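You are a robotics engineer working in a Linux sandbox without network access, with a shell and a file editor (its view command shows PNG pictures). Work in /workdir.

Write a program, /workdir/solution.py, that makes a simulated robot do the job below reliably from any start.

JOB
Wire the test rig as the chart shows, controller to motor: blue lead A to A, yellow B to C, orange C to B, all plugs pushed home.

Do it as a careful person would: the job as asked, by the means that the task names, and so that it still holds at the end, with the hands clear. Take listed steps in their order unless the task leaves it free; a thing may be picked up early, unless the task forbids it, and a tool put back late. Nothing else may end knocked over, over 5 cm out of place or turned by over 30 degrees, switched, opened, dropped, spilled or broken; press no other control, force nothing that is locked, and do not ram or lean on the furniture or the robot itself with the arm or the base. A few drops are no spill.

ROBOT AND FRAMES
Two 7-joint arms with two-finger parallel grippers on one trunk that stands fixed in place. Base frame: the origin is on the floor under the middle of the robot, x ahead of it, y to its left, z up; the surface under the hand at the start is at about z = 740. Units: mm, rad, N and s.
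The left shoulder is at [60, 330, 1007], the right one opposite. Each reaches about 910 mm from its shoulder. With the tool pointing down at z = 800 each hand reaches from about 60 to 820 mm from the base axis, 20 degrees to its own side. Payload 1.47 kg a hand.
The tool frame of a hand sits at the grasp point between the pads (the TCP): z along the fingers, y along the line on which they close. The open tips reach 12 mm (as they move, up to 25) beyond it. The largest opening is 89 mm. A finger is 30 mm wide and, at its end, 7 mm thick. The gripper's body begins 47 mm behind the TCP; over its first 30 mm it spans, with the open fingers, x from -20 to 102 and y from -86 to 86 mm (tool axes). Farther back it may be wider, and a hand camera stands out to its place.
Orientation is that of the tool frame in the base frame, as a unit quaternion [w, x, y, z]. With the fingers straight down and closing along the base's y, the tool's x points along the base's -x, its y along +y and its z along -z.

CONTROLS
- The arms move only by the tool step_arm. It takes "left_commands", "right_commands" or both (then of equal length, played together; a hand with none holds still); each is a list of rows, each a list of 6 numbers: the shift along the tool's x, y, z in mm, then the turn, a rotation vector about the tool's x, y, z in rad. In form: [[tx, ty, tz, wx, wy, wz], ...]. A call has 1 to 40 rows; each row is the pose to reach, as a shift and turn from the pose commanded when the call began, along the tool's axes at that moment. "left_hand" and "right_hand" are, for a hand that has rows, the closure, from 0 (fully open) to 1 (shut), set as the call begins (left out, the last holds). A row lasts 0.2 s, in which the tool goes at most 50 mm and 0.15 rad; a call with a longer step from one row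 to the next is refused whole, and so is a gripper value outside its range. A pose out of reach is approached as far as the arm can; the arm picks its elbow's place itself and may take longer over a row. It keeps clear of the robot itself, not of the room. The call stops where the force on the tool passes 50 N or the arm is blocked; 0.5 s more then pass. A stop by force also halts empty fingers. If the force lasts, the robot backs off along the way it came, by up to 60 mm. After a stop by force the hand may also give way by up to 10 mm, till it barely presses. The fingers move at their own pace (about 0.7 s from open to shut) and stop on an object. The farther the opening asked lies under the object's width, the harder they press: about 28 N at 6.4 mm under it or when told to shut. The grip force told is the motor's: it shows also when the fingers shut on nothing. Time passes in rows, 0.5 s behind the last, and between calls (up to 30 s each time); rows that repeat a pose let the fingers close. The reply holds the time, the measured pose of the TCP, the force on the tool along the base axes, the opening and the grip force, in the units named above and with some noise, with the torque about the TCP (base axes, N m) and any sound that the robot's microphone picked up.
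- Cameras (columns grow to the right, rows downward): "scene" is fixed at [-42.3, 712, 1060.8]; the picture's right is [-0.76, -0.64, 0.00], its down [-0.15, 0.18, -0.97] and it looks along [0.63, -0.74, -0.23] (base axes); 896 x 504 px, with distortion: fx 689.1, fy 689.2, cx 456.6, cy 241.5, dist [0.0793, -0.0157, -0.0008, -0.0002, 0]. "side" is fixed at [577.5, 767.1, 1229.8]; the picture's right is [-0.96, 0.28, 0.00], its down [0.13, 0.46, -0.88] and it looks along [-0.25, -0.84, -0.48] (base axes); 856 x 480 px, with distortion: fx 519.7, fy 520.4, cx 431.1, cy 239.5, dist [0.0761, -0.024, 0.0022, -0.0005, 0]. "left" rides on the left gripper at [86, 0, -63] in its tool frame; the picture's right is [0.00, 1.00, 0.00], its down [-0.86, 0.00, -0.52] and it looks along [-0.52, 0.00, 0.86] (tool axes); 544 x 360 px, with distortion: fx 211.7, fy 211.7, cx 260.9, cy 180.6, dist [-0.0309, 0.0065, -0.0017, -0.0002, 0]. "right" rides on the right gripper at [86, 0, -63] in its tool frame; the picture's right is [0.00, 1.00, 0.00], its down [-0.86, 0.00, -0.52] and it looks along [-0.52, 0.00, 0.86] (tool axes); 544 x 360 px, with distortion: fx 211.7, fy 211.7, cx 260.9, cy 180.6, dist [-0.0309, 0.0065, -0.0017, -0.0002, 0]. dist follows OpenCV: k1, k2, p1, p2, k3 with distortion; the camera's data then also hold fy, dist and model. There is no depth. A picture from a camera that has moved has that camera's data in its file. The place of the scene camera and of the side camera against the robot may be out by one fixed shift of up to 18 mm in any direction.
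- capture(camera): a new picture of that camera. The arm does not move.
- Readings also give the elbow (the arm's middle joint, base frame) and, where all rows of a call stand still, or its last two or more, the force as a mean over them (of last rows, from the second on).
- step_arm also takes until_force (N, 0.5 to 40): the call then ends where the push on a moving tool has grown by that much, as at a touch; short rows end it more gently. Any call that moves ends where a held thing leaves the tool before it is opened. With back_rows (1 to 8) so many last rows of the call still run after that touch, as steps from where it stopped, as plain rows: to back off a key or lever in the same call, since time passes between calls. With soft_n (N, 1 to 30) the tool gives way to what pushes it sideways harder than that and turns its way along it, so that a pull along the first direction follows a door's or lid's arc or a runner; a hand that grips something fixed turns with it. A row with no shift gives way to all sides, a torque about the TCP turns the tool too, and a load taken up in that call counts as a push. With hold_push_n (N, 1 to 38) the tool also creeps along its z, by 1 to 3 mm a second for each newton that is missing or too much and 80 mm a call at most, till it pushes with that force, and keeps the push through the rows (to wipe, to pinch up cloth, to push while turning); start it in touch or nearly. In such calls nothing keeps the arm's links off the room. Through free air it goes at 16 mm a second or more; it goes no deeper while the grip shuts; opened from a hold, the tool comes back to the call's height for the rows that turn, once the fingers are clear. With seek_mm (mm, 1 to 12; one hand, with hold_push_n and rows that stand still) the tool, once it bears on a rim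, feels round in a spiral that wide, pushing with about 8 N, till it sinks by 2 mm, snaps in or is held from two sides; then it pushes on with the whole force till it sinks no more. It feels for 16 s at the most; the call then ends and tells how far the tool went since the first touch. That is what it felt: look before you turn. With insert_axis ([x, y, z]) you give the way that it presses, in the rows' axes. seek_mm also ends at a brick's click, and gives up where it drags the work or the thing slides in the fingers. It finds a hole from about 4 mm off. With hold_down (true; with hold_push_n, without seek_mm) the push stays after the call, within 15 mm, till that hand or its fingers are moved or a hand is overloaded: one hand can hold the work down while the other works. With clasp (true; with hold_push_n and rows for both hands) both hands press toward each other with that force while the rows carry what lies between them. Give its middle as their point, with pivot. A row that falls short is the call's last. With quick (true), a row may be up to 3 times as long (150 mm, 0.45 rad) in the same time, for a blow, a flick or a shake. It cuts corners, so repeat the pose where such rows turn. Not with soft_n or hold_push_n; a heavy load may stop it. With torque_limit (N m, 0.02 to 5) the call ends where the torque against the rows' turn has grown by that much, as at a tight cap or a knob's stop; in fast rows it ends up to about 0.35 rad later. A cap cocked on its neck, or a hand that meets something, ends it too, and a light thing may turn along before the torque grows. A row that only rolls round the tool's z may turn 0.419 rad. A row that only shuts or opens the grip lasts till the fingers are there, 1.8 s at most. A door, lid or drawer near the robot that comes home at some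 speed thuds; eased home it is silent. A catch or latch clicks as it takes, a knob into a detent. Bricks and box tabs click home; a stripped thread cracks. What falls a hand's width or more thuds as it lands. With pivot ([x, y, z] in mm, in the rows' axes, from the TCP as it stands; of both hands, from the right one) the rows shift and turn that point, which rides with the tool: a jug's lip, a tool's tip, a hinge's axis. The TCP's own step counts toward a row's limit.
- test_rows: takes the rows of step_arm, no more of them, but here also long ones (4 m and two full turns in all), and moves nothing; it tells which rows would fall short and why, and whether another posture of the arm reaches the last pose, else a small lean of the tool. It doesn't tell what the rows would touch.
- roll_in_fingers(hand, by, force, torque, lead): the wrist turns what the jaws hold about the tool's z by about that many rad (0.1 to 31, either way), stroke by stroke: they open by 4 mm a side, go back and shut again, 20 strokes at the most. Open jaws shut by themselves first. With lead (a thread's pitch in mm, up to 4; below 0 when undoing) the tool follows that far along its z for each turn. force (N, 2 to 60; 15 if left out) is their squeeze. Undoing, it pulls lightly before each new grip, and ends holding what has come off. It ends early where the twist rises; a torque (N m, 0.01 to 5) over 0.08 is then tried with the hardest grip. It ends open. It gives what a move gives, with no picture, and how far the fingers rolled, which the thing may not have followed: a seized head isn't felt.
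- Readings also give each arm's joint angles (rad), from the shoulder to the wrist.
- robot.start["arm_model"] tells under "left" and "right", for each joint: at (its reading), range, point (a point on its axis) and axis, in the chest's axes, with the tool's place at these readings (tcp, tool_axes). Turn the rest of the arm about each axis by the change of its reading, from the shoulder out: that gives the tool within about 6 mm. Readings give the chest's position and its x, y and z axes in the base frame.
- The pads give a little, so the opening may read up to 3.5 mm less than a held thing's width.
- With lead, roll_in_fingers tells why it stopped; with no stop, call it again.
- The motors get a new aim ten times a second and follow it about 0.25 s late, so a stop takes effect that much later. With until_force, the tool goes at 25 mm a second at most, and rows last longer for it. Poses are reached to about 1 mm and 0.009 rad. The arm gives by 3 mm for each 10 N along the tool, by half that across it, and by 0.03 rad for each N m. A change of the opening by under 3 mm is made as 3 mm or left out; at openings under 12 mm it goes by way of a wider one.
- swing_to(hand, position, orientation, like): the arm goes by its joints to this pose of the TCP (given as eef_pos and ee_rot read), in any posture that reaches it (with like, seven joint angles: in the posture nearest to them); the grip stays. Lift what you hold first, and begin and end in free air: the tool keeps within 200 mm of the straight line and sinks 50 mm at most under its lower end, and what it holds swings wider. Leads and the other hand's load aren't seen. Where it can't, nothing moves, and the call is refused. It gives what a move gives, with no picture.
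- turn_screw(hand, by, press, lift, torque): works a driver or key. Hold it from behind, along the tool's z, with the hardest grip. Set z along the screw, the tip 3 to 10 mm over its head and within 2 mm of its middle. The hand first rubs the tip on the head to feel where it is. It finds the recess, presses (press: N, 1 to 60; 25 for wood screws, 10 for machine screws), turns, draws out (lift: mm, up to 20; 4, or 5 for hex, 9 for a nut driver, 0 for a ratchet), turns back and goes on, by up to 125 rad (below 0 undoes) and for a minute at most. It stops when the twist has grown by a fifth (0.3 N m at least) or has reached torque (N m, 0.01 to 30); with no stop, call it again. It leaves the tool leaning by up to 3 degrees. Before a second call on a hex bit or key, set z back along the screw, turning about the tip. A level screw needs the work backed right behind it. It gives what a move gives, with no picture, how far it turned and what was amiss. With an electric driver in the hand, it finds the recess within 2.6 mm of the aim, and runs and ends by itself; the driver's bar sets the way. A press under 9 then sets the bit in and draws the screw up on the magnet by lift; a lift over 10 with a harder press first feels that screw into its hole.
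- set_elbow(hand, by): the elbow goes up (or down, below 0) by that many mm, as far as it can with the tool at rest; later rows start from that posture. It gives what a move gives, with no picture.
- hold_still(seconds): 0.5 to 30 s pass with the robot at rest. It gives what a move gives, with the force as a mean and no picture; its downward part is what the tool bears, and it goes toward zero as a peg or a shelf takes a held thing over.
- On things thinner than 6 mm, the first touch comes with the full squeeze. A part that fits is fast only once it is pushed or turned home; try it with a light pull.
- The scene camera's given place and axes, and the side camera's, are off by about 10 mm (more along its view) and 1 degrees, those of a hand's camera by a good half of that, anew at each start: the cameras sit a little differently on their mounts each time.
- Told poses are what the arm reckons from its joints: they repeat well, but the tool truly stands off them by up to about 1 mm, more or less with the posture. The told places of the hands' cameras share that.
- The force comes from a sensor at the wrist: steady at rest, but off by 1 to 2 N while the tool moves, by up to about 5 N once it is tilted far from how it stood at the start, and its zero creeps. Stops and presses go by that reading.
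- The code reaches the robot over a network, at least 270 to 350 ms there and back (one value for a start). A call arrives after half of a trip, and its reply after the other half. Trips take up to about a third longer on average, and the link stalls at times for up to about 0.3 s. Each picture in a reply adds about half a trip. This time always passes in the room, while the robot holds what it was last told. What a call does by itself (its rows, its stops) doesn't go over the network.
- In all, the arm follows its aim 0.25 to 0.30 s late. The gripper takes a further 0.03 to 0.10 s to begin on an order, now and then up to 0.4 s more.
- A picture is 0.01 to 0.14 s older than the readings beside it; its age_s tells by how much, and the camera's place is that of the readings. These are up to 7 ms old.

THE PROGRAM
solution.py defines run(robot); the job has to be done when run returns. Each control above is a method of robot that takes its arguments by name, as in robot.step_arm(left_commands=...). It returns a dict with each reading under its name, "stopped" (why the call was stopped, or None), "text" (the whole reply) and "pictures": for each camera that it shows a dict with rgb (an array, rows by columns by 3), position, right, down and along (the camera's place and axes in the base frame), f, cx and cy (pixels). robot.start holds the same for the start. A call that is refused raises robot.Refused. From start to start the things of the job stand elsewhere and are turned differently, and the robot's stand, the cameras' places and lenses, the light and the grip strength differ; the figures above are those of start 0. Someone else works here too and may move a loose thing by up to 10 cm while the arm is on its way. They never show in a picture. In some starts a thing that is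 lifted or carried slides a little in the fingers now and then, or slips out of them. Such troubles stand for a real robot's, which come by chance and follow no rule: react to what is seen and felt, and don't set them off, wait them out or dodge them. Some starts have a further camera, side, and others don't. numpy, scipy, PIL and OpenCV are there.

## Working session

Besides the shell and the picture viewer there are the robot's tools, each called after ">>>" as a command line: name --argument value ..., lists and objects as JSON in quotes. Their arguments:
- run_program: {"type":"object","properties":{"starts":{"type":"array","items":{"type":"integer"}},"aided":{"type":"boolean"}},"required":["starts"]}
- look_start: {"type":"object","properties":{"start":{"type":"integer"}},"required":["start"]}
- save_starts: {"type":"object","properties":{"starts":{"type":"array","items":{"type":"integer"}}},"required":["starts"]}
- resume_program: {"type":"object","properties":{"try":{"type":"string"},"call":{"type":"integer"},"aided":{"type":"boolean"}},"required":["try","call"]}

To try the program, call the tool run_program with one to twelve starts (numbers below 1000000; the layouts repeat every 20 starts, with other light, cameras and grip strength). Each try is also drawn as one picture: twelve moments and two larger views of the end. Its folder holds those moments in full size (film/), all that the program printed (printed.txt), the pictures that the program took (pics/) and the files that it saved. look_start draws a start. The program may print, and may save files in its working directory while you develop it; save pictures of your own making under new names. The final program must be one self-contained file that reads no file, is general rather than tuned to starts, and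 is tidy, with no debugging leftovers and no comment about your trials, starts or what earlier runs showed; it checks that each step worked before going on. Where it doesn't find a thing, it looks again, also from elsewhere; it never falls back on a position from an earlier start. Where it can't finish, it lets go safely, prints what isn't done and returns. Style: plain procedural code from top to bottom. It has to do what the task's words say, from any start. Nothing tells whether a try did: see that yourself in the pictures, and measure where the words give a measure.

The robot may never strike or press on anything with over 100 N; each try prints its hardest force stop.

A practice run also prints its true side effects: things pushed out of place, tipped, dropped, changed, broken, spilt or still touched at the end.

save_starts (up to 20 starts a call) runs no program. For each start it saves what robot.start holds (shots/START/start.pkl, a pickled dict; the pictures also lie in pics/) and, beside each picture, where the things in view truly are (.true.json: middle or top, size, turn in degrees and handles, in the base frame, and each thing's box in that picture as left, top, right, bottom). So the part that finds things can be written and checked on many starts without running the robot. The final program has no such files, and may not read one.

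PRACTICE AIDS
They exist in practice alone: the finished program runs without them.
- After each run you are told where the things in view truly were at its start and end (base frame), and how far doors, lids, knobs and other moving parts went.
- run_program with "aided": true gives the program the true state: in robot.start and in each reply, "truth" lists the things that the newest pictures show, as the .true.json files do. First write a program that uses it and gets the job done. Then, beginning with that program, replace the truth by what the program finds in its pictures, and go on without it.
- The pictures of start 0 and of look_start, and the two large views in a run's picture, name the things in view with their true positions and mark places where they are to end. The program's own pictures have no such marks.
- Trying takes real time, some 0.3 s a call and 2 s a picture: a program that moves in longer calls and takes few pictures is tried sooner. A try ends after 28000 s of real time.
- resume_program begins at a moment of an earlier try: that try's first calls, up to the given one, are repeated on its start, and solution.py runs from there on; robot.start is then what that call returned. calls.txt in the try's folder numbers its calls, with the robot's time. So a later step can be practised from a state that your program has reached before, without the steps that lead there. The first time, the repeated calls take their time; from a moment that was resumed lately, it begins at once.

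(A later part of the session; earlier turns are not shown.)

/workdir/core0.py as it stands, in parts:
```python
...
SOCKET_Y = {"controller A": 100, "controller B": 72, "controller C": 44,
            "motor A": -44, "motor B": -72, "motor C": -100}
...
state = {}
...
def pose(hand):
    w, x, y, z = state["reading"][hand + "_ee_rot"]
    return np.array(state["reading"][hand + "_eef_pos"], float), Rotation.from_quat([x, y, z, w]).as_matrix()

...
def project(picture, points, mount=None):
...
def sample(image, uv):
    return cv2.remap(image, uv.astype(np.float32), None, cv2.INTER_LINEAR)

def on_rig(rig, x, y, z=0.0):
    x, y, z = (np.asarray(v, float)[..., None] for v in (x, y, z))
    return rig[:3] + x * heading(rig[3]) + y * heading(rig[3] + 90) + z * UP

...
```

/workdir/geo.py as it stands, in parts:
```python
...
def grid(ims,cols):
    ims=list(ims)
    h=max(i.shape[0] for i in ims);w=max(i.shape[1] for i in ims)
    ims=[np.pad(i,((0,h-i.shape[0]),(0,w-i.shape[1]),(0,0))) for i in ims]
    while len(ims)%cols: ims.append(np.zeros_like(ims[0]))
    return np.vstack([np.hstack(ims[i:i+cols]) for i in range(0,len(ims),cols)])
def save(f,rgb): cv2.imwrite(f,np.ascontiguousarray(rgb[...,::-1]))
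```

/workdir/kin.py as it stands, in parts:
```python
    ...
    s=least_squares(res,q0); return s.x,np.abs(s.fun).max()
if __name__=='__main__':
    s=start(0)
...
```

>>> run_program --starts '[0,1,10]' --aided true

```text
start 0: the program ran to its end; ended at 375 s after 211 calls; force stops 0; side effects: none; picture: runs/005_start0/film.png
truly, at the start (base frame, mm): blue phase lead middle [432.0, 241.0, 750.0]; blue bullet plug middle [524.0, 264.0, 753.0], turned -90.0 degrees; blue bullet plug middle [524.0, 220.0, 753.0], turned -89.0 degrees; yellow phase lead middle [431.0, 331.0, 750.0]; yellow bullet plug middle [523.0, 354.0, 753.0], turned -90.0 degrees; yellow bullet plug middle [523.0, 310.0, 753.0], turned -89.0 degrees; orange phase lead middle [416.0, -358.0, 750.0]; orange bullet plug middle [503.0, -322.0, 753.0], turned -81.0 degrees; orange bullet plug middle [510.0, -366.0, 753.0], turned -81.0 degrees; first lead board middle [456.0, 286.0, 743.0], turned -89.0 degrees; motor test rig middle [521.0, -3.0, 774.0], turned -94.0 degrees; second lead board middle [440.0, -355.0, 743.0], turned -81.0 degrees; wiring chart middle [711.0, 4.0, 873.0], turned -87.0 degrees
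truly, at the end (base frame, mm): blue phase lead middle [390.0, 30.0, 764.0]; blue bullet plug middle [453.0, -43.0, 776.0], turned -95.0 degrees; blue bullet plug middle [462.0, 100.0, 776.0], turned -92.0 degrees; yellow phase lead middle [383.0, -5.0, 764.0]; yellow bullet plug middle [450.0, -98.0, 776.0], turned -96.0 degrees; yellow bullet plug middle [459.0, 72.0, 775.0], turned -92.0 degrees; orange phase lead middle [375.0, -11.0, 774.0]; orange bullet plug middle [452.0, -71.0, 776.0], turned -94.0 degrees; orange bullet plug middle [459.0, 45.0, 776.0], turned -93.0 degrees; second lead board middle [440.0, -355.0, 743.0], turned -81.0 degrees; first lead board middle [456.0, 286.0, 743.0], turned -89.0 degrees; motor test rig middle [521.0, -3.0, 774.0], turned -94.0 degrees; wiring chart middle [711.0, 4.0, 873.0], turned -87.0 degrees
  lifted t 227.9 inhand [ 8.98 -0.51 19.96] yaw -0.1 tilt 90 gap 12.7 27.4
     before t 236.5 inhand [ 9.32  0.02 19.  ] yaw -0.4 tilt 90 gap 12.7 27.4
     watched t 241.3 inhand [ 9.43  0.12 19.1 ] yaw -0.4 tilt 90 gap 12.7 28.0
     push 14 x -22.1 y 0.4 z 19.4 [2.5, -1.5, -2.2] False
   [140 step_arm t=250.7] ['heard: snap']
     push 21 x -19.9 y 0.0 z 19.2 [-0.9, 0.2, -0.7] True
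     pushed t 250.7 inhand [ 8.8   0.2  19.38] yaw 0.7 tilt 90 gap 12.7 27.6
     end [([450.0, -99.0, 776.0], -94.0, 90, [768.0, 784.0]), ([459.0, 72.0, 776.0], -92.0, 91, [769.0, 782.0])] [([521.0, -3.0, 774.0], -94.0)]
orange motor B free [ 503. -322.  753.] 9.0 90 in rig 53.20036902053145 -318.099718294684
orange motor B free [ 503. -322.  753.] 9.0 90 in rig 53.20036902053145 -318.099718294684
     touch [-7.4 -2.  19.3] True
     gripped t 281.4 inhand [ 7.66  0.19 20.1 ] yaw 0.1 tilt 90 gap 12.0 27.4
     lifted t 283.8 inhand [ 8.29  0.7  20.3 ] yaw 0.1 tilt 90 gap 12.0 27.7
     before t 291.2 inhand [ 7.94 -0.59 20.22] yaw -0.2 tilt 90 gap 12.0 27.5
     watched t 296.8 inhand [ 7.92 -0.79 20.22] yaw 0.8 tilt 90 gap 12.0 27.7
     push 14 x -24.4 y 0.9 z 20.4 [1.2, 0.7, -0.2] False
   [171 step_arm t=305.3] ['heard: snap']
     push 21 x -20.9 y 0.9 z 19.9 [-1.1, 2.1, -0.1] True
     pushed t 305.3 inhand [ 7.79 -0.4  19.82] yaw -0.1 tilt 90 gap 12.0 28.4
     end [([452.0, -71.0, 776.0], -93.0, 91, [769.0, 782.0]), ([369.0, -206.0, 746.0], -150.0, 90, [739.0, 754.0])] [([521.0, -3.0, 774.0], -94.0)]
orange controller C free [ 369. -206.  746.] -60.0 90 in rig -87.76250262794754 -210.66848998273352
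orange controller C free [ 369. -206.  746.] -60.0 90 in rig -87.76250262794754 -210.66848998273352
     touch [-2.7  6.7 19.1] True
     gripped t 334.3 inhand [ 6.94 -0.2  20.17] yaw 0.2 tilt 90 gap 12.7 28.0
     lifted t 336.9 inhand [ 6.88  0.09 19.69] yaw 0.3 tilt 90 gap 12.7 28.1
     before t 345.0 inhand [ 7.29 -0.34 19.6 ] yaw -0.6 tilt 90 gap 12.7 28.0
     watched t 349.7 inhand [ 7.29 -0.44 19.8 ] yaw -0.6 tilt 90 gap 12.7 28.1
     push 14 x -24.6 y 1.3 z 19.5 [-1.2, 0.7, -0.5] False
   [201 step_arm t=358.8] ['heard: snap']
     push 21 x -20.1 y 0.9 z 19.7 [-0.9, 0.4, -0.3] True
     pushed t 358.8 inhand [ 6.82 -0.5  19.62] yaw -0.6 tilt 90 gap 12.7 27.8
     end [([452.0, -71.0, 776.0], -94.0, 90, [770.0, 782.0]), ([459.0, 45.0, 776.0], -93.0, 91, [768.0, 783.0])] [([521.0, -3.0, 774.0], -94.0)]
calls 211 min right elbow y -336.9 max left elbow y 337.1

start 1: the program ran to its end; ended at 386 s after 216 calls; force stops 0; side effects: none; picture: runs/005_start1/film.png
truly, at the start (base frame, mm): blue phase lead middle [440.0, 358.0, 750.0]; blue bullet plug middle [534.0, 351.0, 753.0], turned -108.0 degrees; blue bullet plug middle [521.0, 309.0, 753.0], turned -108.0 degrees; yellow phase lead middle [468.0, 444.0, 750.0]; yellow bullet plug middle [563.0, 436.0, 753.0], turned -108.0 degrees; yellow bullet plug middle [549.0, 394.0, 753.0], turned -108.0 degrees; orange phase lead middle [412.0, -264.0, 750.0]; orange bullet plug middle [505.0, -249.0, 753.0], turned -95.0 degrees; orange bullet plug middle [502.0, -293.0, 753.0], turned -94.0 degrees; motor test rig middle [522.0, 96.0, 774.0], turned -93.0 degrees; first lead board middle [478.0, 394.0, 743.0], turned -108.0 degrees; second lead board middle [436.0, -266.0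, 743.0], turned -95.0 degrees
truly, at the end (base frame, mm): blue phase lead middle [427.0, 133.0, 764.0]; blue bullet plug middle [491.0, 60.0, 776.0], turned -96.0 degrees; blue bullet plug middle [501.0, 202.0, 776.0], turned -92.0 degrees; yellow phase lead middle [421.0, 97.0, 763.0]; yellow bullet plug middle [488.0, 4.0, 776.0], turned -95.0 degrees; yellow bullet plug middle [499.0, 175.0, 775.0], turned -94.0 degrees; orange phase lead middle [393.0, 68.0, 770.0]; orange bullet plug middle [483.0, 34.0, 774.0], turned -99.0 degrees; orange bullet plug middle [460.0, 133.0, 752.0], turned -60.0 degrees; second lead board middle [436.0, -266.0, 743.0], turned -95.0 degrees; first lead board middle [478.0, 394.0, 743.0], turned -108.0 degrees; wing nut middle [473.0, 471.0, 545.0], turned -90.0 degrees; motor test rig middle [559.0, 99.0, 774.0], turned -94.0 degrees; pickup load board middle [543.0, 399.0, 538.0], turned -90.0 degrees; wiring chart middle [744.0, 65.0, 873.0], turned -88.0 degrees
8, -1.3, -2.4] False
   [139 step_arm t=242.6] ['heard: snap']
     push 28 x -19.3 y -0.0 z 18.0 [0.8, -0.4, -1.2] True
     pushed t 242.6 inhand [ 6.34 -0.42 18.08] yaw 0.4 tilt 91 gap 12.1 28.2
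     end [([452.0, 0.0, 776.0], -93.0, 91, [769.0, 782.0]), ([462.0, 171.0, 776.0], -92.0, 91, [770.0, 782.0])] [([523.0, 96.0, 774.0], -93.0)]
orange motor B free [ 505. -249.  753.] -5.0 90 in rig 54.79964142908175 -346.55737366639545
orange motor B free [ 505. -249.  753.] -5.0 90 in rig 54.79964142908175 -346.55737366639545
     touch [-7.   0.7 18.9] True
     gripped t 273.4 inhand [ 6.98  0.21 19.88] yaw 0.0 tilt 90 gap 12.1 27.7
     lifted t 275.6 inhand [ 7.23 -0.32 19.99] yaw 0.0 tilt 90 gap 12.1 27.9
     before t 283.2 inhand [ 6.97 -0.57 19.14] yaw -0.3 tilt 90 gap 12.1 27.5
     watched t 287.9 inhand [ 7.07 -0.49 19.24] yaw -0.2 tilt 90 gap 12.1 27.7
     push 14 x -30.3 y 0.9 z 19.4 [-1.3, 0.5, -0.5] False
     push 21 x -29.9 y 0.6 z 20.3 [-2.3, 0.8, -0.6] False
     push 28 x -29.4 y 1.7 z 19.3 [-2.6, -0.1, 0.8] False
     push 35 x -9.7 y -0.8 z 14.6 [-16.5, -4.7, 0.9] False
     push 40 x 4.3 y -2.5 z 15.5 [-17.3, -8.2, 3.4] False
     pushed t 307.2 inhand [ 4.32 -0.04 18.11] yaw -0.4 tilt 97 gap 12.1 27.6
     end [([474.0, 24.0, 774.0], -91.0, 94, [766.0, 782.0]), ([368.0, -108.0, 746.0], -157.0, 90, [739.0, 753.0])] [([541.0, 99.0, 774.0], -87.0)]
orange controller C free [ 368. -108.  746.] -67.0 90 in rig -90.28163241552994 -213.8870153355882
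orange controller C free [ 368. -108.  746.] -67.0 90 in rig -90.28163241552994 -213.8870153355882
     touch [-2.4  7.  18.9] True
     gripped t 335.9 inhand [ 7.62 -0.42 19.71] yaw 0.3 tilt 90 gap 12.3 27.8
     lifted t 338.4 inhand [ 6.92 -0.06 19.31] yaw 0.3 tilt 90 gap 12.3 28.2
     before t 346.6 inhand [ 7.67 -0.27 19.17] yaw -0.4 tilt 90 gap 12.3 28.4
     watched t 351.3 inhand [ 7.87 -0.42 19.07] yaw -0.4 tilt 90 gap 12.3 28.3
     push 14 x -21.2 y 0.2 z 20.7 [-2.0, -0.2, 0.7] False
     push 21 x -20.8 y 1.6 z 21.3 [-0.6, 0.2, 0.5] False
     push 28 x -14.0 y 5.2 z 21.3 [-15.2, -1.2, 5.5] False
     push 35 x -4.0 y 7.5 z 22.0 [-21.2, -0.6, 6.9] False
     push 40 x 7.3 y 6.7 z 20.4 [-13.8, 3.4, 2.2] False
     pushed t 369.3 inhand [ 6.63 -0.76 18.99] yaw 0.5 tilt 91 gap 12.1 27.8
     end [([483.0, 34.0, 774.0], -99.0, 94, [767.0, 782.0]), ([460.0, 133.0, 752.0], -60.0, 65, [736.0, 767.0])] [([559.0, 99.0, 774.0], -94.0)]
calls 216 min right elbow y -336.1 max left elbow y 353.9

start 10: the program ran to its end; ended at 373 s after 224 calls; force stops 0; side effects: none; picture: runs/005_start10/film.png
truly, at the start (base frame, mm): blue phase lead middle [559.0, 216.0, 750.0]; blue bullet plug middle [631.0, 277.0, 753.0], turned -64.0 degrees; blue bullet plug middle [651.0, 238.0, 753.0], turned -63.0 degrees; yellow phase lead middle [519.0, 297.0, 750.0]; yellow bullet plug middle [591.0, 358.0, 753.0], turned -64.0 degrees; yellow bullet plug middle [611.0, 318.0, 753.0], turned -63.0 degrees; orange phase lead middle [544.0, -425.0, 750.0]; orange bullet plug middle [608.0, -355.0, 753.0], turned -56.0 degrees; orange bullet plug middle [633.0, -391.0, 753.0], turned -55.0 degrees; first lead board middle [561.0, 267.0, 743.0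], turned -63.0 degrees; motor test rig middle [621.0, -54.0, 774.0], turned -89.0 degrees; second lead board middle [565.0, -411.0, 743.0], turned -56.0 degrees
truly, at the end (base frame, mm): blue phase lead middle [493.0, 36.0, 755.0]; blue bullet plug middle [528.0, -51.0, 747.0], turned -139.0 degrees; blue bullet plug middle [590.0, 45.0, 776.0], turned -90.0 degrees; yellow phase lead middle [494.0, 2.0, 755.0]; yellow bullet plug middle [540.0, -77.0, 749.0], turned -135.0 degrees; yellow bullet plug middle [591.0, 18.0, 775.0], turned -92.0 degrees; orange phase lead middle [462.0, -20.0, 751.0]; orange bullet plug middle [572.0, -17.0, 748.0], turned -105.0 degrees; orange bullet plug middle [487.0, -127.0, 746.0], turned -150.0 degrees; first lead board middle [561.0, 267.0, 743.0], turned -63.0 degrees; second lead board middle [565.0, -411.0, 743.0], turned -56.0 degrees; motor test rig middle [656.0, -55.0, 774.0], turned -90.0 degrees
 False
     push 35 x -0.1 y -0.4 z 19.8 [-1.8, 0.9, 0.0] False
     push 40 x -0.2 y -1.1 z 19.3 [-6.7, 1.8, 1.1] False
     pushed t 250.7 inhand [ 7.52  0.13 20.46] yaw -0.1 tilt 90 gap 12.0 27.7
     end [([538.0, -77.0, 749.0], -126.0, 77, [737.0, 761.0]), ([575.0, 11.0, 776.0], -84.0, 91, [769.0, 782.0])] [([646.0, -55.0, 774.0], -85.0)]
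orange motor B free [ 608. -355.  753.] 34.0 90 in rig 31.26343042111622 -299.2993826179925
orange motor B free [ 608. -355.  753.] 34.0 90 in rig 31.26343042111622 -299.2993826179925
     touch [-5.1 -4.1 18.8] True
     gripped t 280.1 inhand [ 5.75  0.28 19.72] yaw 0.0 tilt 90 gap 12.0 27.9
     lifted t 282.2 inhand [ 5.91  0.39 20.02] yaw 0.1 tilt 90 gap 12.0 28.1
     before t 288.8 inhand [ 6.64  0.05 21.89] yaw -0.3 tilt 109 gap 12.0 28.2
     watched t 293.5 inhand [ 6.94  0.15 21.99] yaw -0.3 tilt 109 gap 12.0 27.1
     push 14 x -9.8 y 0.3 z 21.9 [-0.1, 0.3, 0.3] False
     push 21 x -6.6 y -0.0 z 21.7 [-0.3, 0.1, 0.1] False
     push 28 x -2.7 y 0.6 z 22.0 [-0.4, 0.3, 0.3] False
     push 35 x -1.7 y 0.1 z 21.2 [-4.5, -0.4, 0.8] False
     push 40 x -1.5 y 0.4 z 20.8 [-14.1, -2.5, 4.7] False
     pushed t 306.1 inhand [ 6.42 -0.24 21.74] yaw -0.3 tilt 108 gap 12.0 28.1
     end [([576.0, -132.0, 751.0], -89.0, 96, [742.0, 759.0]), ([509.0, -268.0, 746.0], -143.0, 90, [740.0, 752.0])] [([646.0, -55.0, 774.0], -85.0)]
orange controller C free [ 576. -132.  751.] 1.0 96 in rig 4.616786496659139 -75.59655213173512
orange controller C free [ 576. -132.  751.] 1.0 96 in rig 4.616786496659139 -75.59655213173512
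     touch [-6.5  0.  14. ] True
     gripped t 331.5 inhand [ 6.64  0.34 14.63] yaw 0.1 tilt 96 gap 12.0 28.3
     lifted t 333.7 inhand [ 6.54 -0.13 15.43] yaw 0.1 tilt 96 gap 12.0 27.6
     before t 337.9 inhand [ 6.66  0.08 14.57] yaw -0.3 tilt 95 gap 12.0 28.1
     watched t 342.5 inhand [ 6.63  0.18 14.89] yaw -0.3 tilt 95 gap 12.0 27.7
     push 14 x -22.2 y 0.9 z 15.4 [0.0, 0.0, 0.5] False
     push 21 x -13.4 y 0.4 z 15.0 [-14.6, -5.0, 6.9] False
     push 28 x -6.1 y 2.4 z 15.0 [-19.4, -4.6, 8.1] False
     push 35 x -0.3 y 4.1 z 14.8 [-19.2, -1.4, 7.4] False
     push 40 x 2.3 y 4.5 z 15.1 [-19.2, -1.1, 6.3] False
     pushed t 356.9 inhand [ 6.59  0.38 14.97] yaw 0.1 tilt 94 gap 12.0 28.1
     end [([572.0, -17.0, 748.0], -105.0, 81, [737.0, 760.0]), ([487.0, -127.0, 746.0], -150.0, 90, [739.0, 754.0])] [([656.0, -55.0, 774.0], -90.0)]
calls 224 min right elbow y -346.0 max left elbow y 332.0
```

```bash
cd /workdir; cut -c1-170 runs/005_start1/printed.txt | grep -v "watched\|lifted\|snap'" | head -62; echo; cut -c1-170 runs/005_start10/printed.txt | grep -v "watched\|snap'" | head -52; python3 - <<'E'
from geo import *
L=pickle.load(open('runs/005_start0/log.pkl','rb'))
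Q=[r['pictures']['scene']['rgb'][230:480,250:650] for n,k,r,*_ in L if 'scene' in r['pictures']]
save('v/b.png',cv2.resize(grid(Q,3),None,fx=1.5,fy=1.5,interpolation=cv2.INTER_CUBIC))
E
```

```text
search left 0.7272288 [477.57  98.98 768.    -5.  ]
   [0.92 0.92 0.92 0.92 0.91 0.91] [473.34  98.25 776.    -3.78] [ 0.66  2.64 -7.48 -0.07 -0.    0.23] 0.02
   [0.81 0.85 0.92 0.93 0.94] [471.03  97.8  776.    -3.32] [-1.13  1.88 -9.46  0.08  0.37 -0.03] 0.05
   [0.82 0.83 0.88 0.89 0.9 ] [470.91  97.81 776.02  -3.51] [-0.79  2.15 -9.36  0.17  0.26  0.13] 0.09
   [0.9  0.9  0.89 0.87 0.86 0.85] [470.99  98.46 776.19  -3.27] [-0.59  2.67 -9.28  0.2   0.37 -0.05] 0.21
search right 0.72522074 [463.78 100.06 770.    -5.  ]
   [0.94 0.94 0.94 0.94 0.94 0.93] [472.12 102.69 776.    -3.25] [-2.79 10.67 -2.17 -0.02  0.85  0.09] 0.04
   [0.97 0.97 0.96 0.91 0.89 0.85] [470.42  99.89 775.99  -3.27] [-5.44  9.05 -3.47 -0.25  0.78  0.04] 0.08
   [0.94 0.94 0.93 0.91 0.89 0.86] [470.75  99.93 775.89  -3.49] [-5.21  9.53 -3.34 -0.09  0.69  0.2 ] 0.16
   [0.89 0.9  0.91 0.94 0.94 0.93] [470.75 100.19 775.83  -3.38] [-5.05  8.89 -3.4  -0.24  0.73  0.16] 0.16
blue controller A free [521. 309. 753.] -18.0 90 in rig 37.90109251214605 213.05244453755202
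blue controller A free [521. 309. 753.] -18.0 90 in rig 37.90109251214605 213.05244453755202
     touch [-6.5  1.9 19.1] True
     gripped t 64.3 inhand [ 7.11  0.22 19.95] yaw -0.1 tilt 90 gap 12.1 28.1
     before t 72.8 inhand [ 7.04  0.19 20.43] yaw 0.2 tilt 90 gap 12.1 27.5
     push 14 x -20.0 y 0.5 z 19.9 [-3.1, 1.6, 1.5] True
     pushed t 83.4 inhand [ 7.34 -0.51 20.04] yaw 0.6 tilt 90 gap 12.1 27.9
     end [([416.0, 322.0, 754.0], -49.0, 93, [745.0, 762.0]), ([464.0, 200.0, 776.0], -93.0, 90, [770.0, 782.0])] [([522.0, 96.0, 774.0], -93.0)]
blue motor A free [416. 322. 754.] 41.0 93 in rig -67.67008489661073 220.03288152450367
blue motor A free [416. 322. 754.] 41.0 93 in rig -67.67008489661073 220.03288152450367
     touch [-5.5 -4.7 17.9] True
     gripped t 111.0 inhand [ 6.8  -0.62 19.21] yaw -1.0 tilt 93 gap 12.8 27.7
     before t 121.1 inhand [ 6.5  -0.9  19.89] yaw -0.4 tilt 93 gap 12.8 27.8
     push 14 x -25.0 y 0.3 z 19.8 [-0.6, 0.2, 0.8] False
     push 21 x -19.7 y 0.1 z 19.5 [-2.2, 1.5, 0.7] True
     pushed t 134.4 inhand [ 6.34 -0.43 19.65] yaw 0.6 tilt 89 gap 12.1 28.1
     end [([455.0, 56.0, 776.0], -93.0, 89, [770.0, 783.0]), ([464.0, 199.0, 776.0], -92.0, 90, [770.0, 782.0])] [([522.0, 96.0, 774.0], -93.0)]
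yellow controller B free [549. 394. 753.] -18.0 90 in rig 60.999572922800205 299.51318824658233
yellow controller B free [549. 394. 753.] -18.0 90 in rig 60.999572922800205 299.51318824658233
     touch [-6.5  1.4 19.1] True
     gripped t 164.7 inhand [ 6.14  0.52 20.38] yaw -0.2 tilt 90 gap 12.1 28.0
     before t 174.3 inhand [ 6.22 -0.55 20.39] yaw 0.2 tilt 90 gap 12.1 27.9
     push 14 x -22.4 y 0.3 z 20.3 [0.5, -0.1, 0.3] False
     push 21 x -19.2 y 0.3 z 19.7 [-0.5, 0.0, -0.1] True
     pushed t 187.5 inhand [ 6.23 -0.51 19.85] yaw 0.4 tilt 91 gap 12.1 28.2
     end [([398.0, 305.0, 748.0], -41.0, 95, [739.0, 757.0]), ([462.0, 172.0, 776.0], -93.0, 91, [769.0, 782.0])] [([522.0, 96.0, 774.0], -93.0)]
yellow motor C free [398. 305. 748.] 49.0 95 in rig -84.66953079368687 202.03235822121104
yellow motor C free [398. 305. 748.] 49.0 95 in rig -84.66953079368687 202.03235822121104
     touch [-4.4 -5.4 17.2] True
     gripped t 215.1 inhand [ 6.98 -0.11 18.19] yaw -1.7 tilt 95 gap 12.8 28.2
     before t 225.8 inhand [ 7.09 -0.38 17.9 ] yaw -0.9 tilt 95 gap 12.3 27.6
     push 14 x -24.6 y 0.2 z 17.5 [-1.7, -0.3, -0.1] False
     push 21 x -21.4 y 0.1 z 17.5 [3.8, -1.3, -2.4] False
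     push 28 x -19.3 y -0.0 z 18.0 [0.8, -0.4, -1.2] True
     pushed t 242.6 inhand [ 6.34 -0.42 18.08] yaw 0.4 tilt 91 gap 12.1 28.2
     end [([452.0, 0.0, 776.0], -93.0, 91, [769.0, 782.0]), ([462.0, 171.0, 776.0], -92.0, 91, [770.0, 782.0])] [([523.0, 96.0, 774.0], -93.0)]
orange motor B free [ 505. -249.  753.] -5.0 90 in rig 54.79964142908175 -346.55737366639545
orange motor B free [ 505. -249.  753.] -5.0 90 in rig 54.79964142908175 -346.55737366639545
     touch [-7.   0.7 18.9] True
     gripped t 273.4 inhand [ 6.98  0.21 19.88] yaw 0.0 tilt 90 gap 12.1 27.7
     before t 283.2 inhand [ 6.97 -0.57 19.14] yaw -0.3 tilt 90 gap 12.1 27.5
     push 14 x -30.3 y 0.9 z 19.4 [-1.3, 0.5, -0.5] False
     push 21 x -29.9 y 0.6 z 20.3 [-2.3, 0.8, -0.6] False
     push 28 x -29.4 y 1.7 z 19.3 [-2.6, -0.1, 0.8] False
     push 35 x -9.7 y -0.8 z 14.6 [-16.5, -4.7, 0.9] False
     push 40 x 4.3 y -2.5 z 15.5 [-17.3, -8.2, 3.4] False
     pushed t 307.2 inhand [ 4.32 -0.04 18.11] yaw -0.4 tilt 97 gap 12.1 27.6
     end [([474.0, 24.0, 774.0], -91.0, 94, [766.0, 782.0]), ([368.0, -108.0, 746.0], -157.0, 90, [739.0, 753.0])] [([541.0, 99.0, 774.0], -87.0)]
orange controller C free [ 368. -108.  746.] -67.0 90 in rig -90.28163241552994 -213.8870153355882
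orange controller C free [ 368. -108.  746.] -67.0 90 in rig -90.28163241552994 -213.8870153355882
     touch [-2.4  7.  18.9] True
     gripped t 335.9 inhand [ 7.62 -0.42 19.71] yaw 0.3 tilt 90 gap 12.3 27.8

search left 0.859765 [570.8 -46.9 781.    0. ]
   [0.96 0.96 0.96 0.96 0.96 0.96] [565.41 -53.49 776.     1.77] [-2.61 -9.87 -1.6  -0.31 -0.24 -0.07] 0.03
   [0.87 0.9  0.92 0.96 0.96 0.97] [568.78 -56.34 776.01   1.55] [-5.08 -8.38  0.87 -0.43 -0.39  0.02] 0.08
   [0.87 0.9  0.91 0.94 0.95 0.95] [568.42 -56.13 776.14   1.35] [-4.72 -8.41  0.87 -0.46 -0.45  0.18] 0.17
   [0.95 0.95 0.95 0.94 0.93 0.92] [568.43 -56.04 776.16   1.35] [-4.65 -8.32  0.88 -0.45 -0.44  0.17] 0.16
search right 0.83886904 [572.1 -52.7 776.    0. ]
   [0.94 0.94 0.94 0.94 0.94 0.93] [572.15 -55.78 776.     1.68] [-1.68 -0.68 -2.18 -0.11 -0.27 -0.67] 0.03
   [0.97 0.96 0.95 0.9  0.87 0.84] [569.53 -56.57 776.     1.39] [-2.13 -1.72 -4.28  0.02 -0.38 -0.5 ] 0.05
   [0.94 0.94 0.93 0.89 0.88 0.85] [569.58 -56.58 775.98   1.34] [-2.1  -1.72 -4.22  0.03 -0.39 -0.47] 0.06
   [0.89 0.9  0.91 0.93 0.93 0.93] [569.57 -56.54 775.97   1.37] [-2.   -1.79 -4.2   0.02 -0.4  -0.5 ] 0.06
blue controller A free [651. 238. 753.] 27.0 90 in rig 89.4519184249299 292.0161193612554
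blue controller A free [651. 238. 753.] 27.0 90 in rig 89.4519184249299 292.0161193612554
     touch [-6.2 -3.3 19.3] True
     gripped t 59.8 inhand [ 6.98 -0.25 20.3 ] yaw -0.1 tilt 90 gap 12.0 28.0
     lifted t 61.8 inhand [ 6.58 -0.34 20.4 ] yaw -0.1 tilt 90 gap 12.0 28.3
     before t 68.5 inhand [ 6.82 -0.28 19.76] yaw -0.0 tilt 90 gap 12.0 28.1
     push 14 x -22.9 y 0.2 z 20.0 [-0.1, -0.3, -0.1] False
     push 21 x -18.1 y -0.1 z 19.8 [0.1, -0.6, -0.6] True
     pushed t 81.2 inhand [ 7.13 -0.24 19.96] yaw -0.3 tilt 90 gap 12.0 27.5
     end [([493.0, 166.0, 753.0], -41.0, 90, [747.0, 760.0]), ([554.0, 44.0, 776.0], -89.0, 91, [770.0, 782.0])] [([621.0, -54.0, 774.0], -89.0)]
blue motor A free [493. 166. 753.] 49.0 90 in rig -70.19484171034985 223.74524725382994
blue motor A free [493. 166. 753.] 49.0 90 in rig -70.19484171034985 223.74524725382994
     touch [-5.  -5.3 19.2] True
     gripped t 106.9 inhand [ 8.11 -0.48 20.3 ] yaw -0.3 tilt 90 gap 12.4 28.2
     lifted t 108.9 inhand [ 7.71  0.13 19.9 ] yaw -0.3 tilt 90 gap 12.4 27.5
     before t 116.4 inhand [ 7.82 -0.46 18.  ] yaw 2.2 tilt 104 gap 12.4 27.7
     push 14 x -29.4 y -1.0 z 16.8 [-1.3, 0.5, -0.3] False
     push 21 x -28.3 y -3.6 z 16.2 [0.1, 0.1, -0.1] False
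     push 28 x -16.8 y -7.2 z 8.3 [-17.3, 1.0, -2.8] False
     push 35 x 2.6 y -9.2 z 11.2 [-14.1, -2.6, -1.6] False
     push 40 x 2.8 y -9.2 z 11.1 [-13.7, -2.7, -1.8] False
     pushed t 137.6 inhand [ 2.07 -0.03 14.23] yaw -0.1 tilt 136 gap 12.0 27.7
     end [([524.0, -69.0, 746.0], -123.0, 90, [738.0, 755.0]), ([559.0, 34.0, 776.0], -81.0, 91, [770.0, 782.0])] [([637.0, -56.0, 774.0], -82.0)]
yellow controller B free [611. 318. 753.] 27.0 90 in rig 51.341061294009094 372.93312974069624
yellow controller B free [611. 318. 753.] 27.0 90 in rig 51.341061294009094 372.93312974069624
     touch [-5.2 -3.5 19.4] True
     gripped t 166.9 inhand [ 6.52  0.12 20.22] yaw 0.1 tilt 90 gap 12.0 27.8
     lifted t 169.0 inhand [ 6.48 -0.02 20.32] yaw 0.1 tilt 90 gap 12.0 27.6
     before t 176.2 inhand [ 6.56  0.24 19.81] yaw -0.4 tilt 90 gap 12.0 28.2
     push 14 x -34.1 y -1.6 z 19.4 [-2.2, -1.1, 0.3] False
     push 21 x -24.4 y -3.3 z 20.6 [-0.5, 0.1, 0.9] False
     push 28 x -12.6 y -7.0 z 20.4 [-16.7, 1.4, 6.7] False
     push 35 x 0.7 y -4.8 z 18.1 [-15.9, 2.4, 3.4] False
     push 40 x 3.5 y -4.2 z 18.1 [-14.8, 2.0, 2.1] True
     pushed t 196.3 inhand [ 5.47  0.11 19.1 ] yaw 0.6 tilt 92 gap 12.0 27.8
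     end [([466.0, 142.0, 746.0], -20.0, 90, [740.0, 753.0]), ([575.0, 12.0, 775.0], -88.0, 92, [768.0, 782.0])] [([646.0, -55.0, 774.0], -86.0)]
yellow motor C free [466. 142. 746.] 70.0 90 in rig -97.75083575958512 200.38572688292953
yellow motor C free [466. 142. 746.] 70.0 90 in rig -97.75083575958512 200.38572688292953
     touch [-1.6 -7.  19.4] True
     gripped t 223.1 inhand [ 7.01 -0.51 20.25] yaw 0.2 tilt 90 gap 12.0 28.1
     lifted t 225.3 inhand [ 7.11 -0.98 20.16] yaw 0.1 tilt 90 gap 12.0 27.7
     before t 233.9 inhand [ 7.72 -0.54 20.  ] yaw -0.4 tilt 90 gap 12.0 28.0
```

View /workdir/v/b.png

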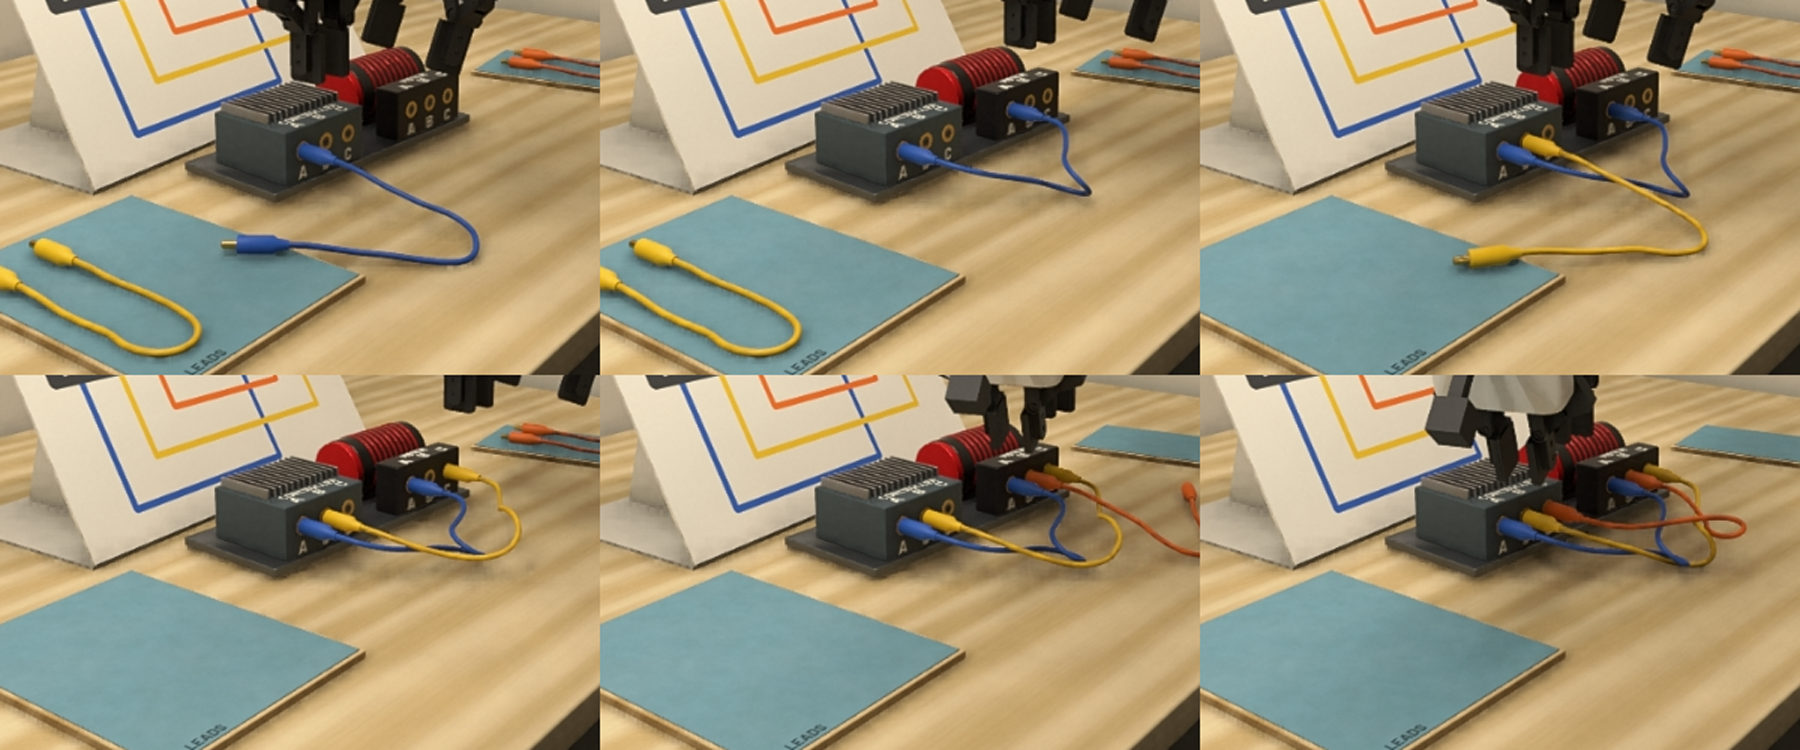

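```bash
cd /workdir; cat > show.py <<'E'
from geo import *
import sys
exec(open('core0.py').read())
def load(run):
    L=pickle.load(open(f'runs/{run}/log.pkl','rb')); out=[]; last=None
    for i,(n,k,r,m,g) in enumerate(L):
        if n!='capture': last=r
        elif k['camera'] in ('left','right'):
            out.append(dict(r['pictures'][k['camera']],hand=k['camera'],i=i+1,reading=last,truth=r.get('truth'),mounts=m,rigs=g))
    return out
def crop(p,X,half=45,z=5):
    u,v=project(p,X,p['mounts'][p['hand']]); u=int(u);v=int(v)
    im=np.pad(p['rgb'],((300,300),(300,300),(0,0)))[max(v+300-half,0):v+300+half,max(u+300-half,0):u+300+half]
    im=cv2.resize(im,None,fx=z,fy=z,interpolation=cv2.INTER_CUBIC); cv2.putText(im,str(p['i']),(5,20),0,.7,(255,0,0),2); return im
if __name__=='__main__':
    ims=[]
    for run,idx in (('005_start1',(4,)),('005_start10',(0,1,4))):
        P=load(run)[10:]
        print(len(P))
        for k in idx:
            ps=P[9*k:9*k+9]
            h=ps[0]['hand']
            for j in (2,4,5,6):
                p=ps[j]; ims.append(crop(p,np.array(p['reading'][h+'_eef_pos'])+[15,0,-18],half=45 if j>4 else 56,z=5 if j>4 else 4))
    save('v/a.png',grid(ims,4))
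E
python3 show.py
```

```text
54
54
```

View /workdir/v/a.png

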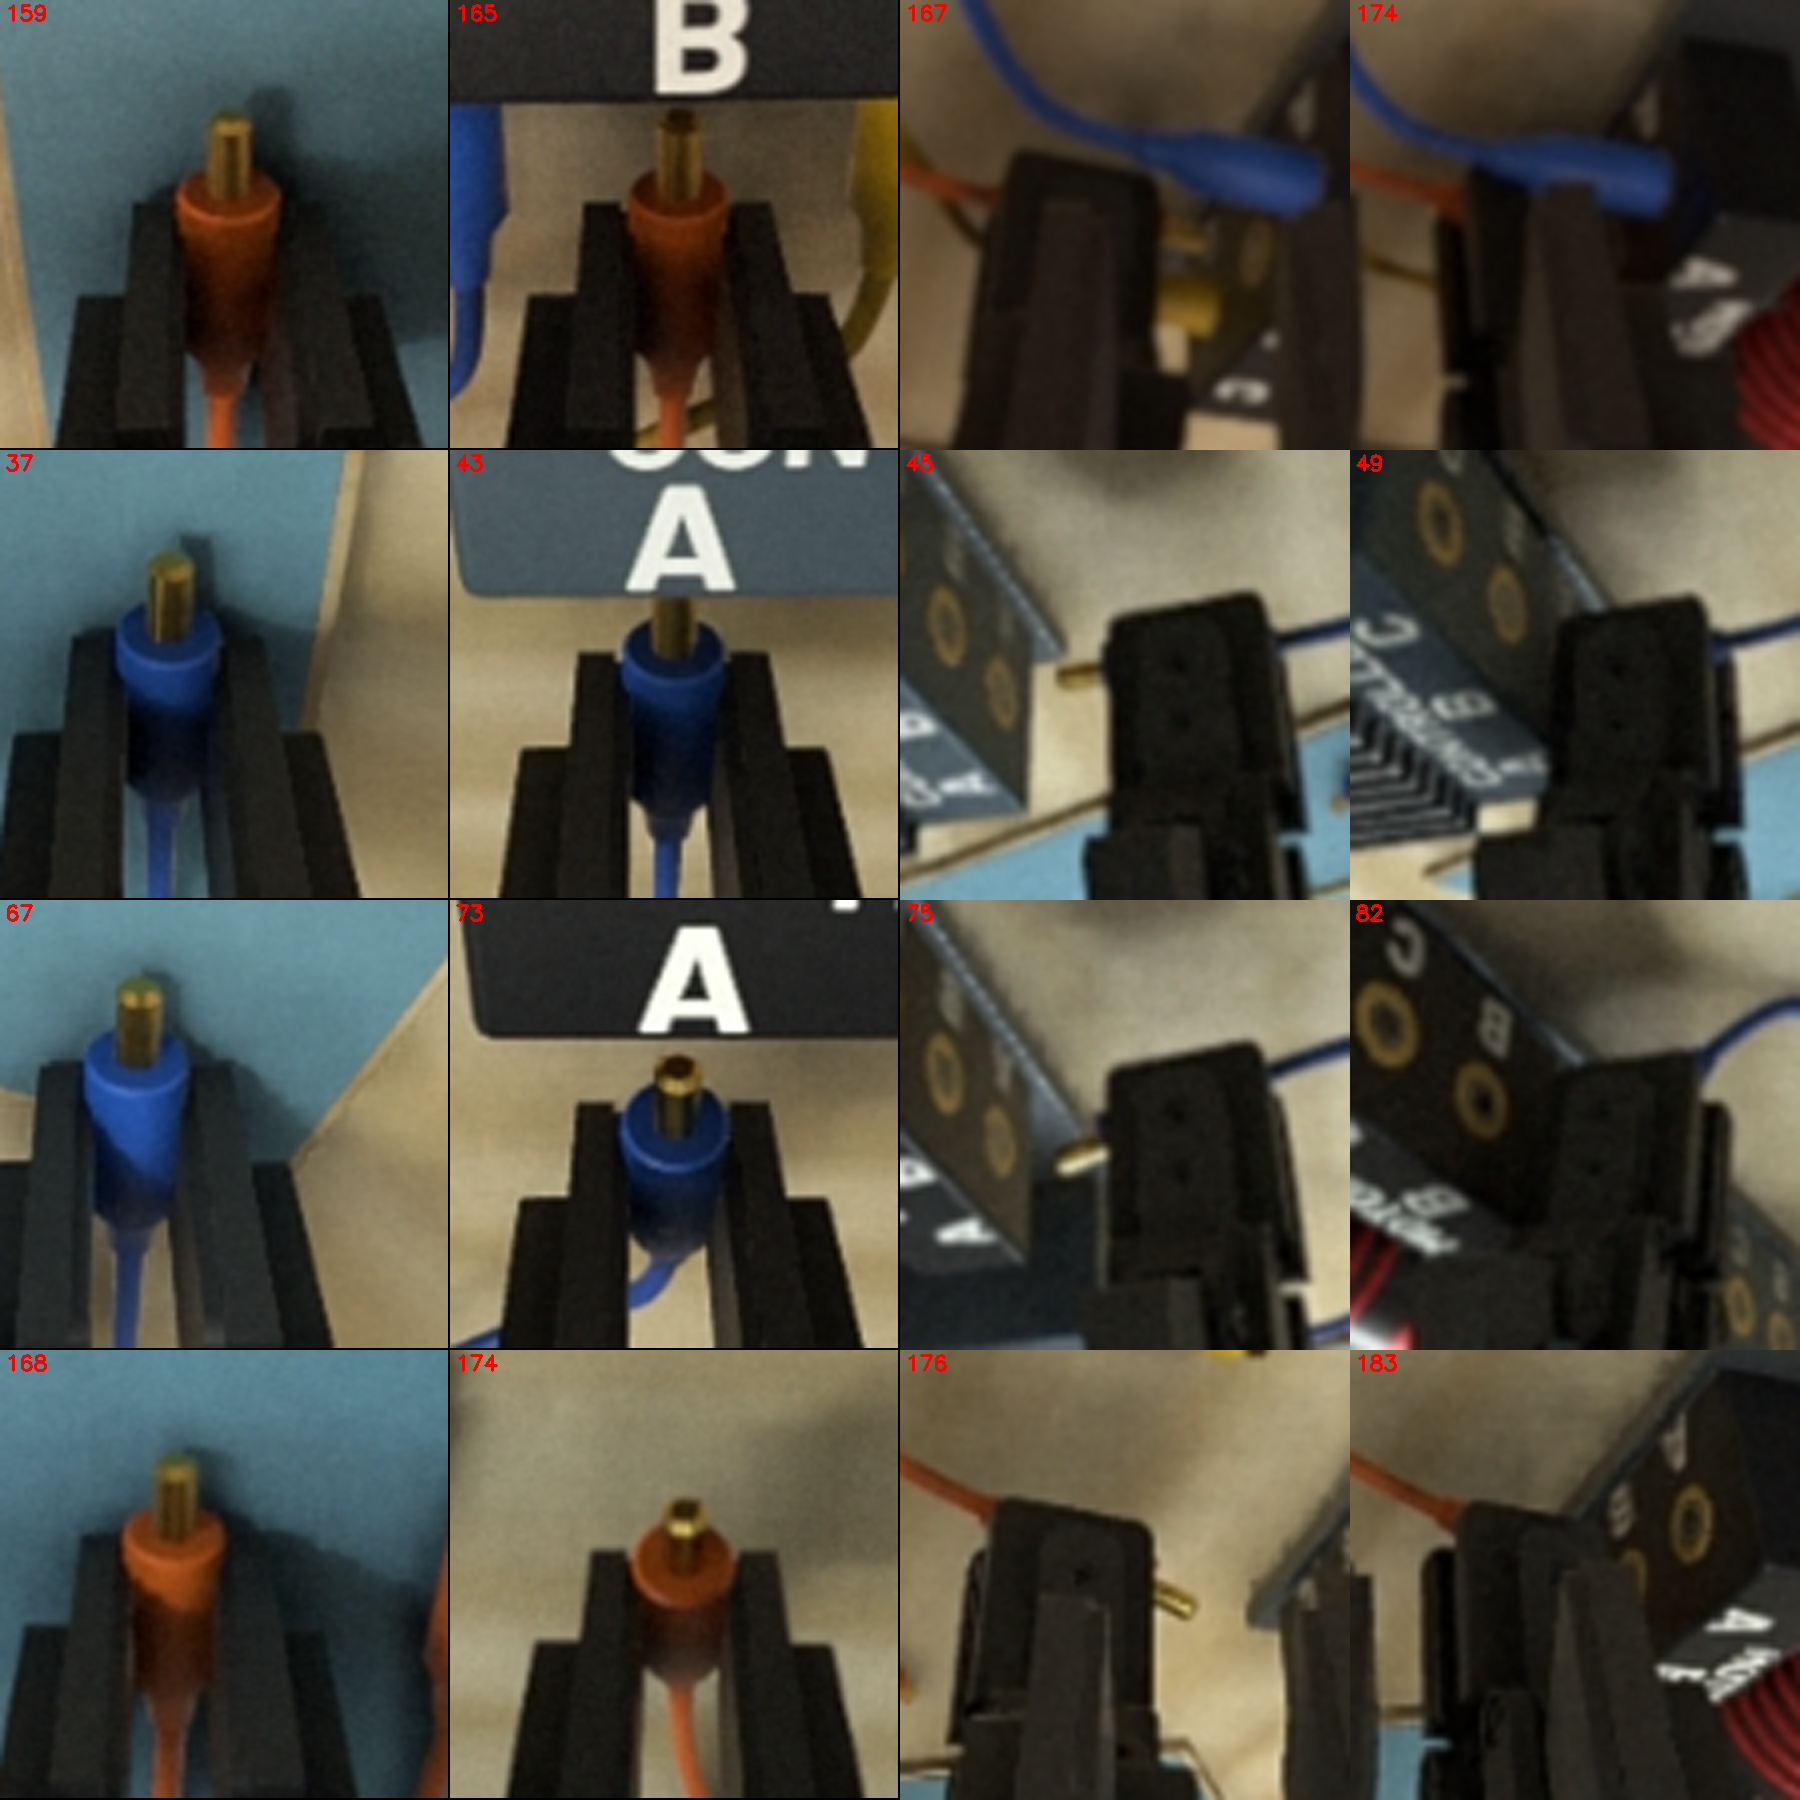

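```bash
cd /workdir; cat > m2.py <<'E'
from show import *
ims=[]
P=load('005_start0')
fin=P[-1]
def top(p,z,s=.15):
    rig=fin['rigs'][p['hand']]; state['mount']=fin['mounts']
    X,Y=np.meshgrid(np.arange(28,-6,-s),np.arange(130,-130,-s),indexing='ij')
    im=sample(p['rgb'],project(p,on_rig(rig,X,Y,z))).copy()
    for y in SOCKET_Y.values(): cv2.line(im,(int((130-y)/s),0),(int((130-y)/s),999),(255,0,0))
    for x in (0,10,20): cv2.line(im,(0,int((28-x)/s)),(9999,int((28-x)/s)),(0,255,0))
    return im
for k in (3,4,1,14,23,32,50,55): ims.append(top(P[k],20))
save('v/a.png',grid(ims,1))
save('v/b.png',grid([P[k]['rgb'] for k in (10,11,14,18,19,20,41,50,59,62,15,44)],3))
E
python3 m2.py
```

```text
(no output)
```

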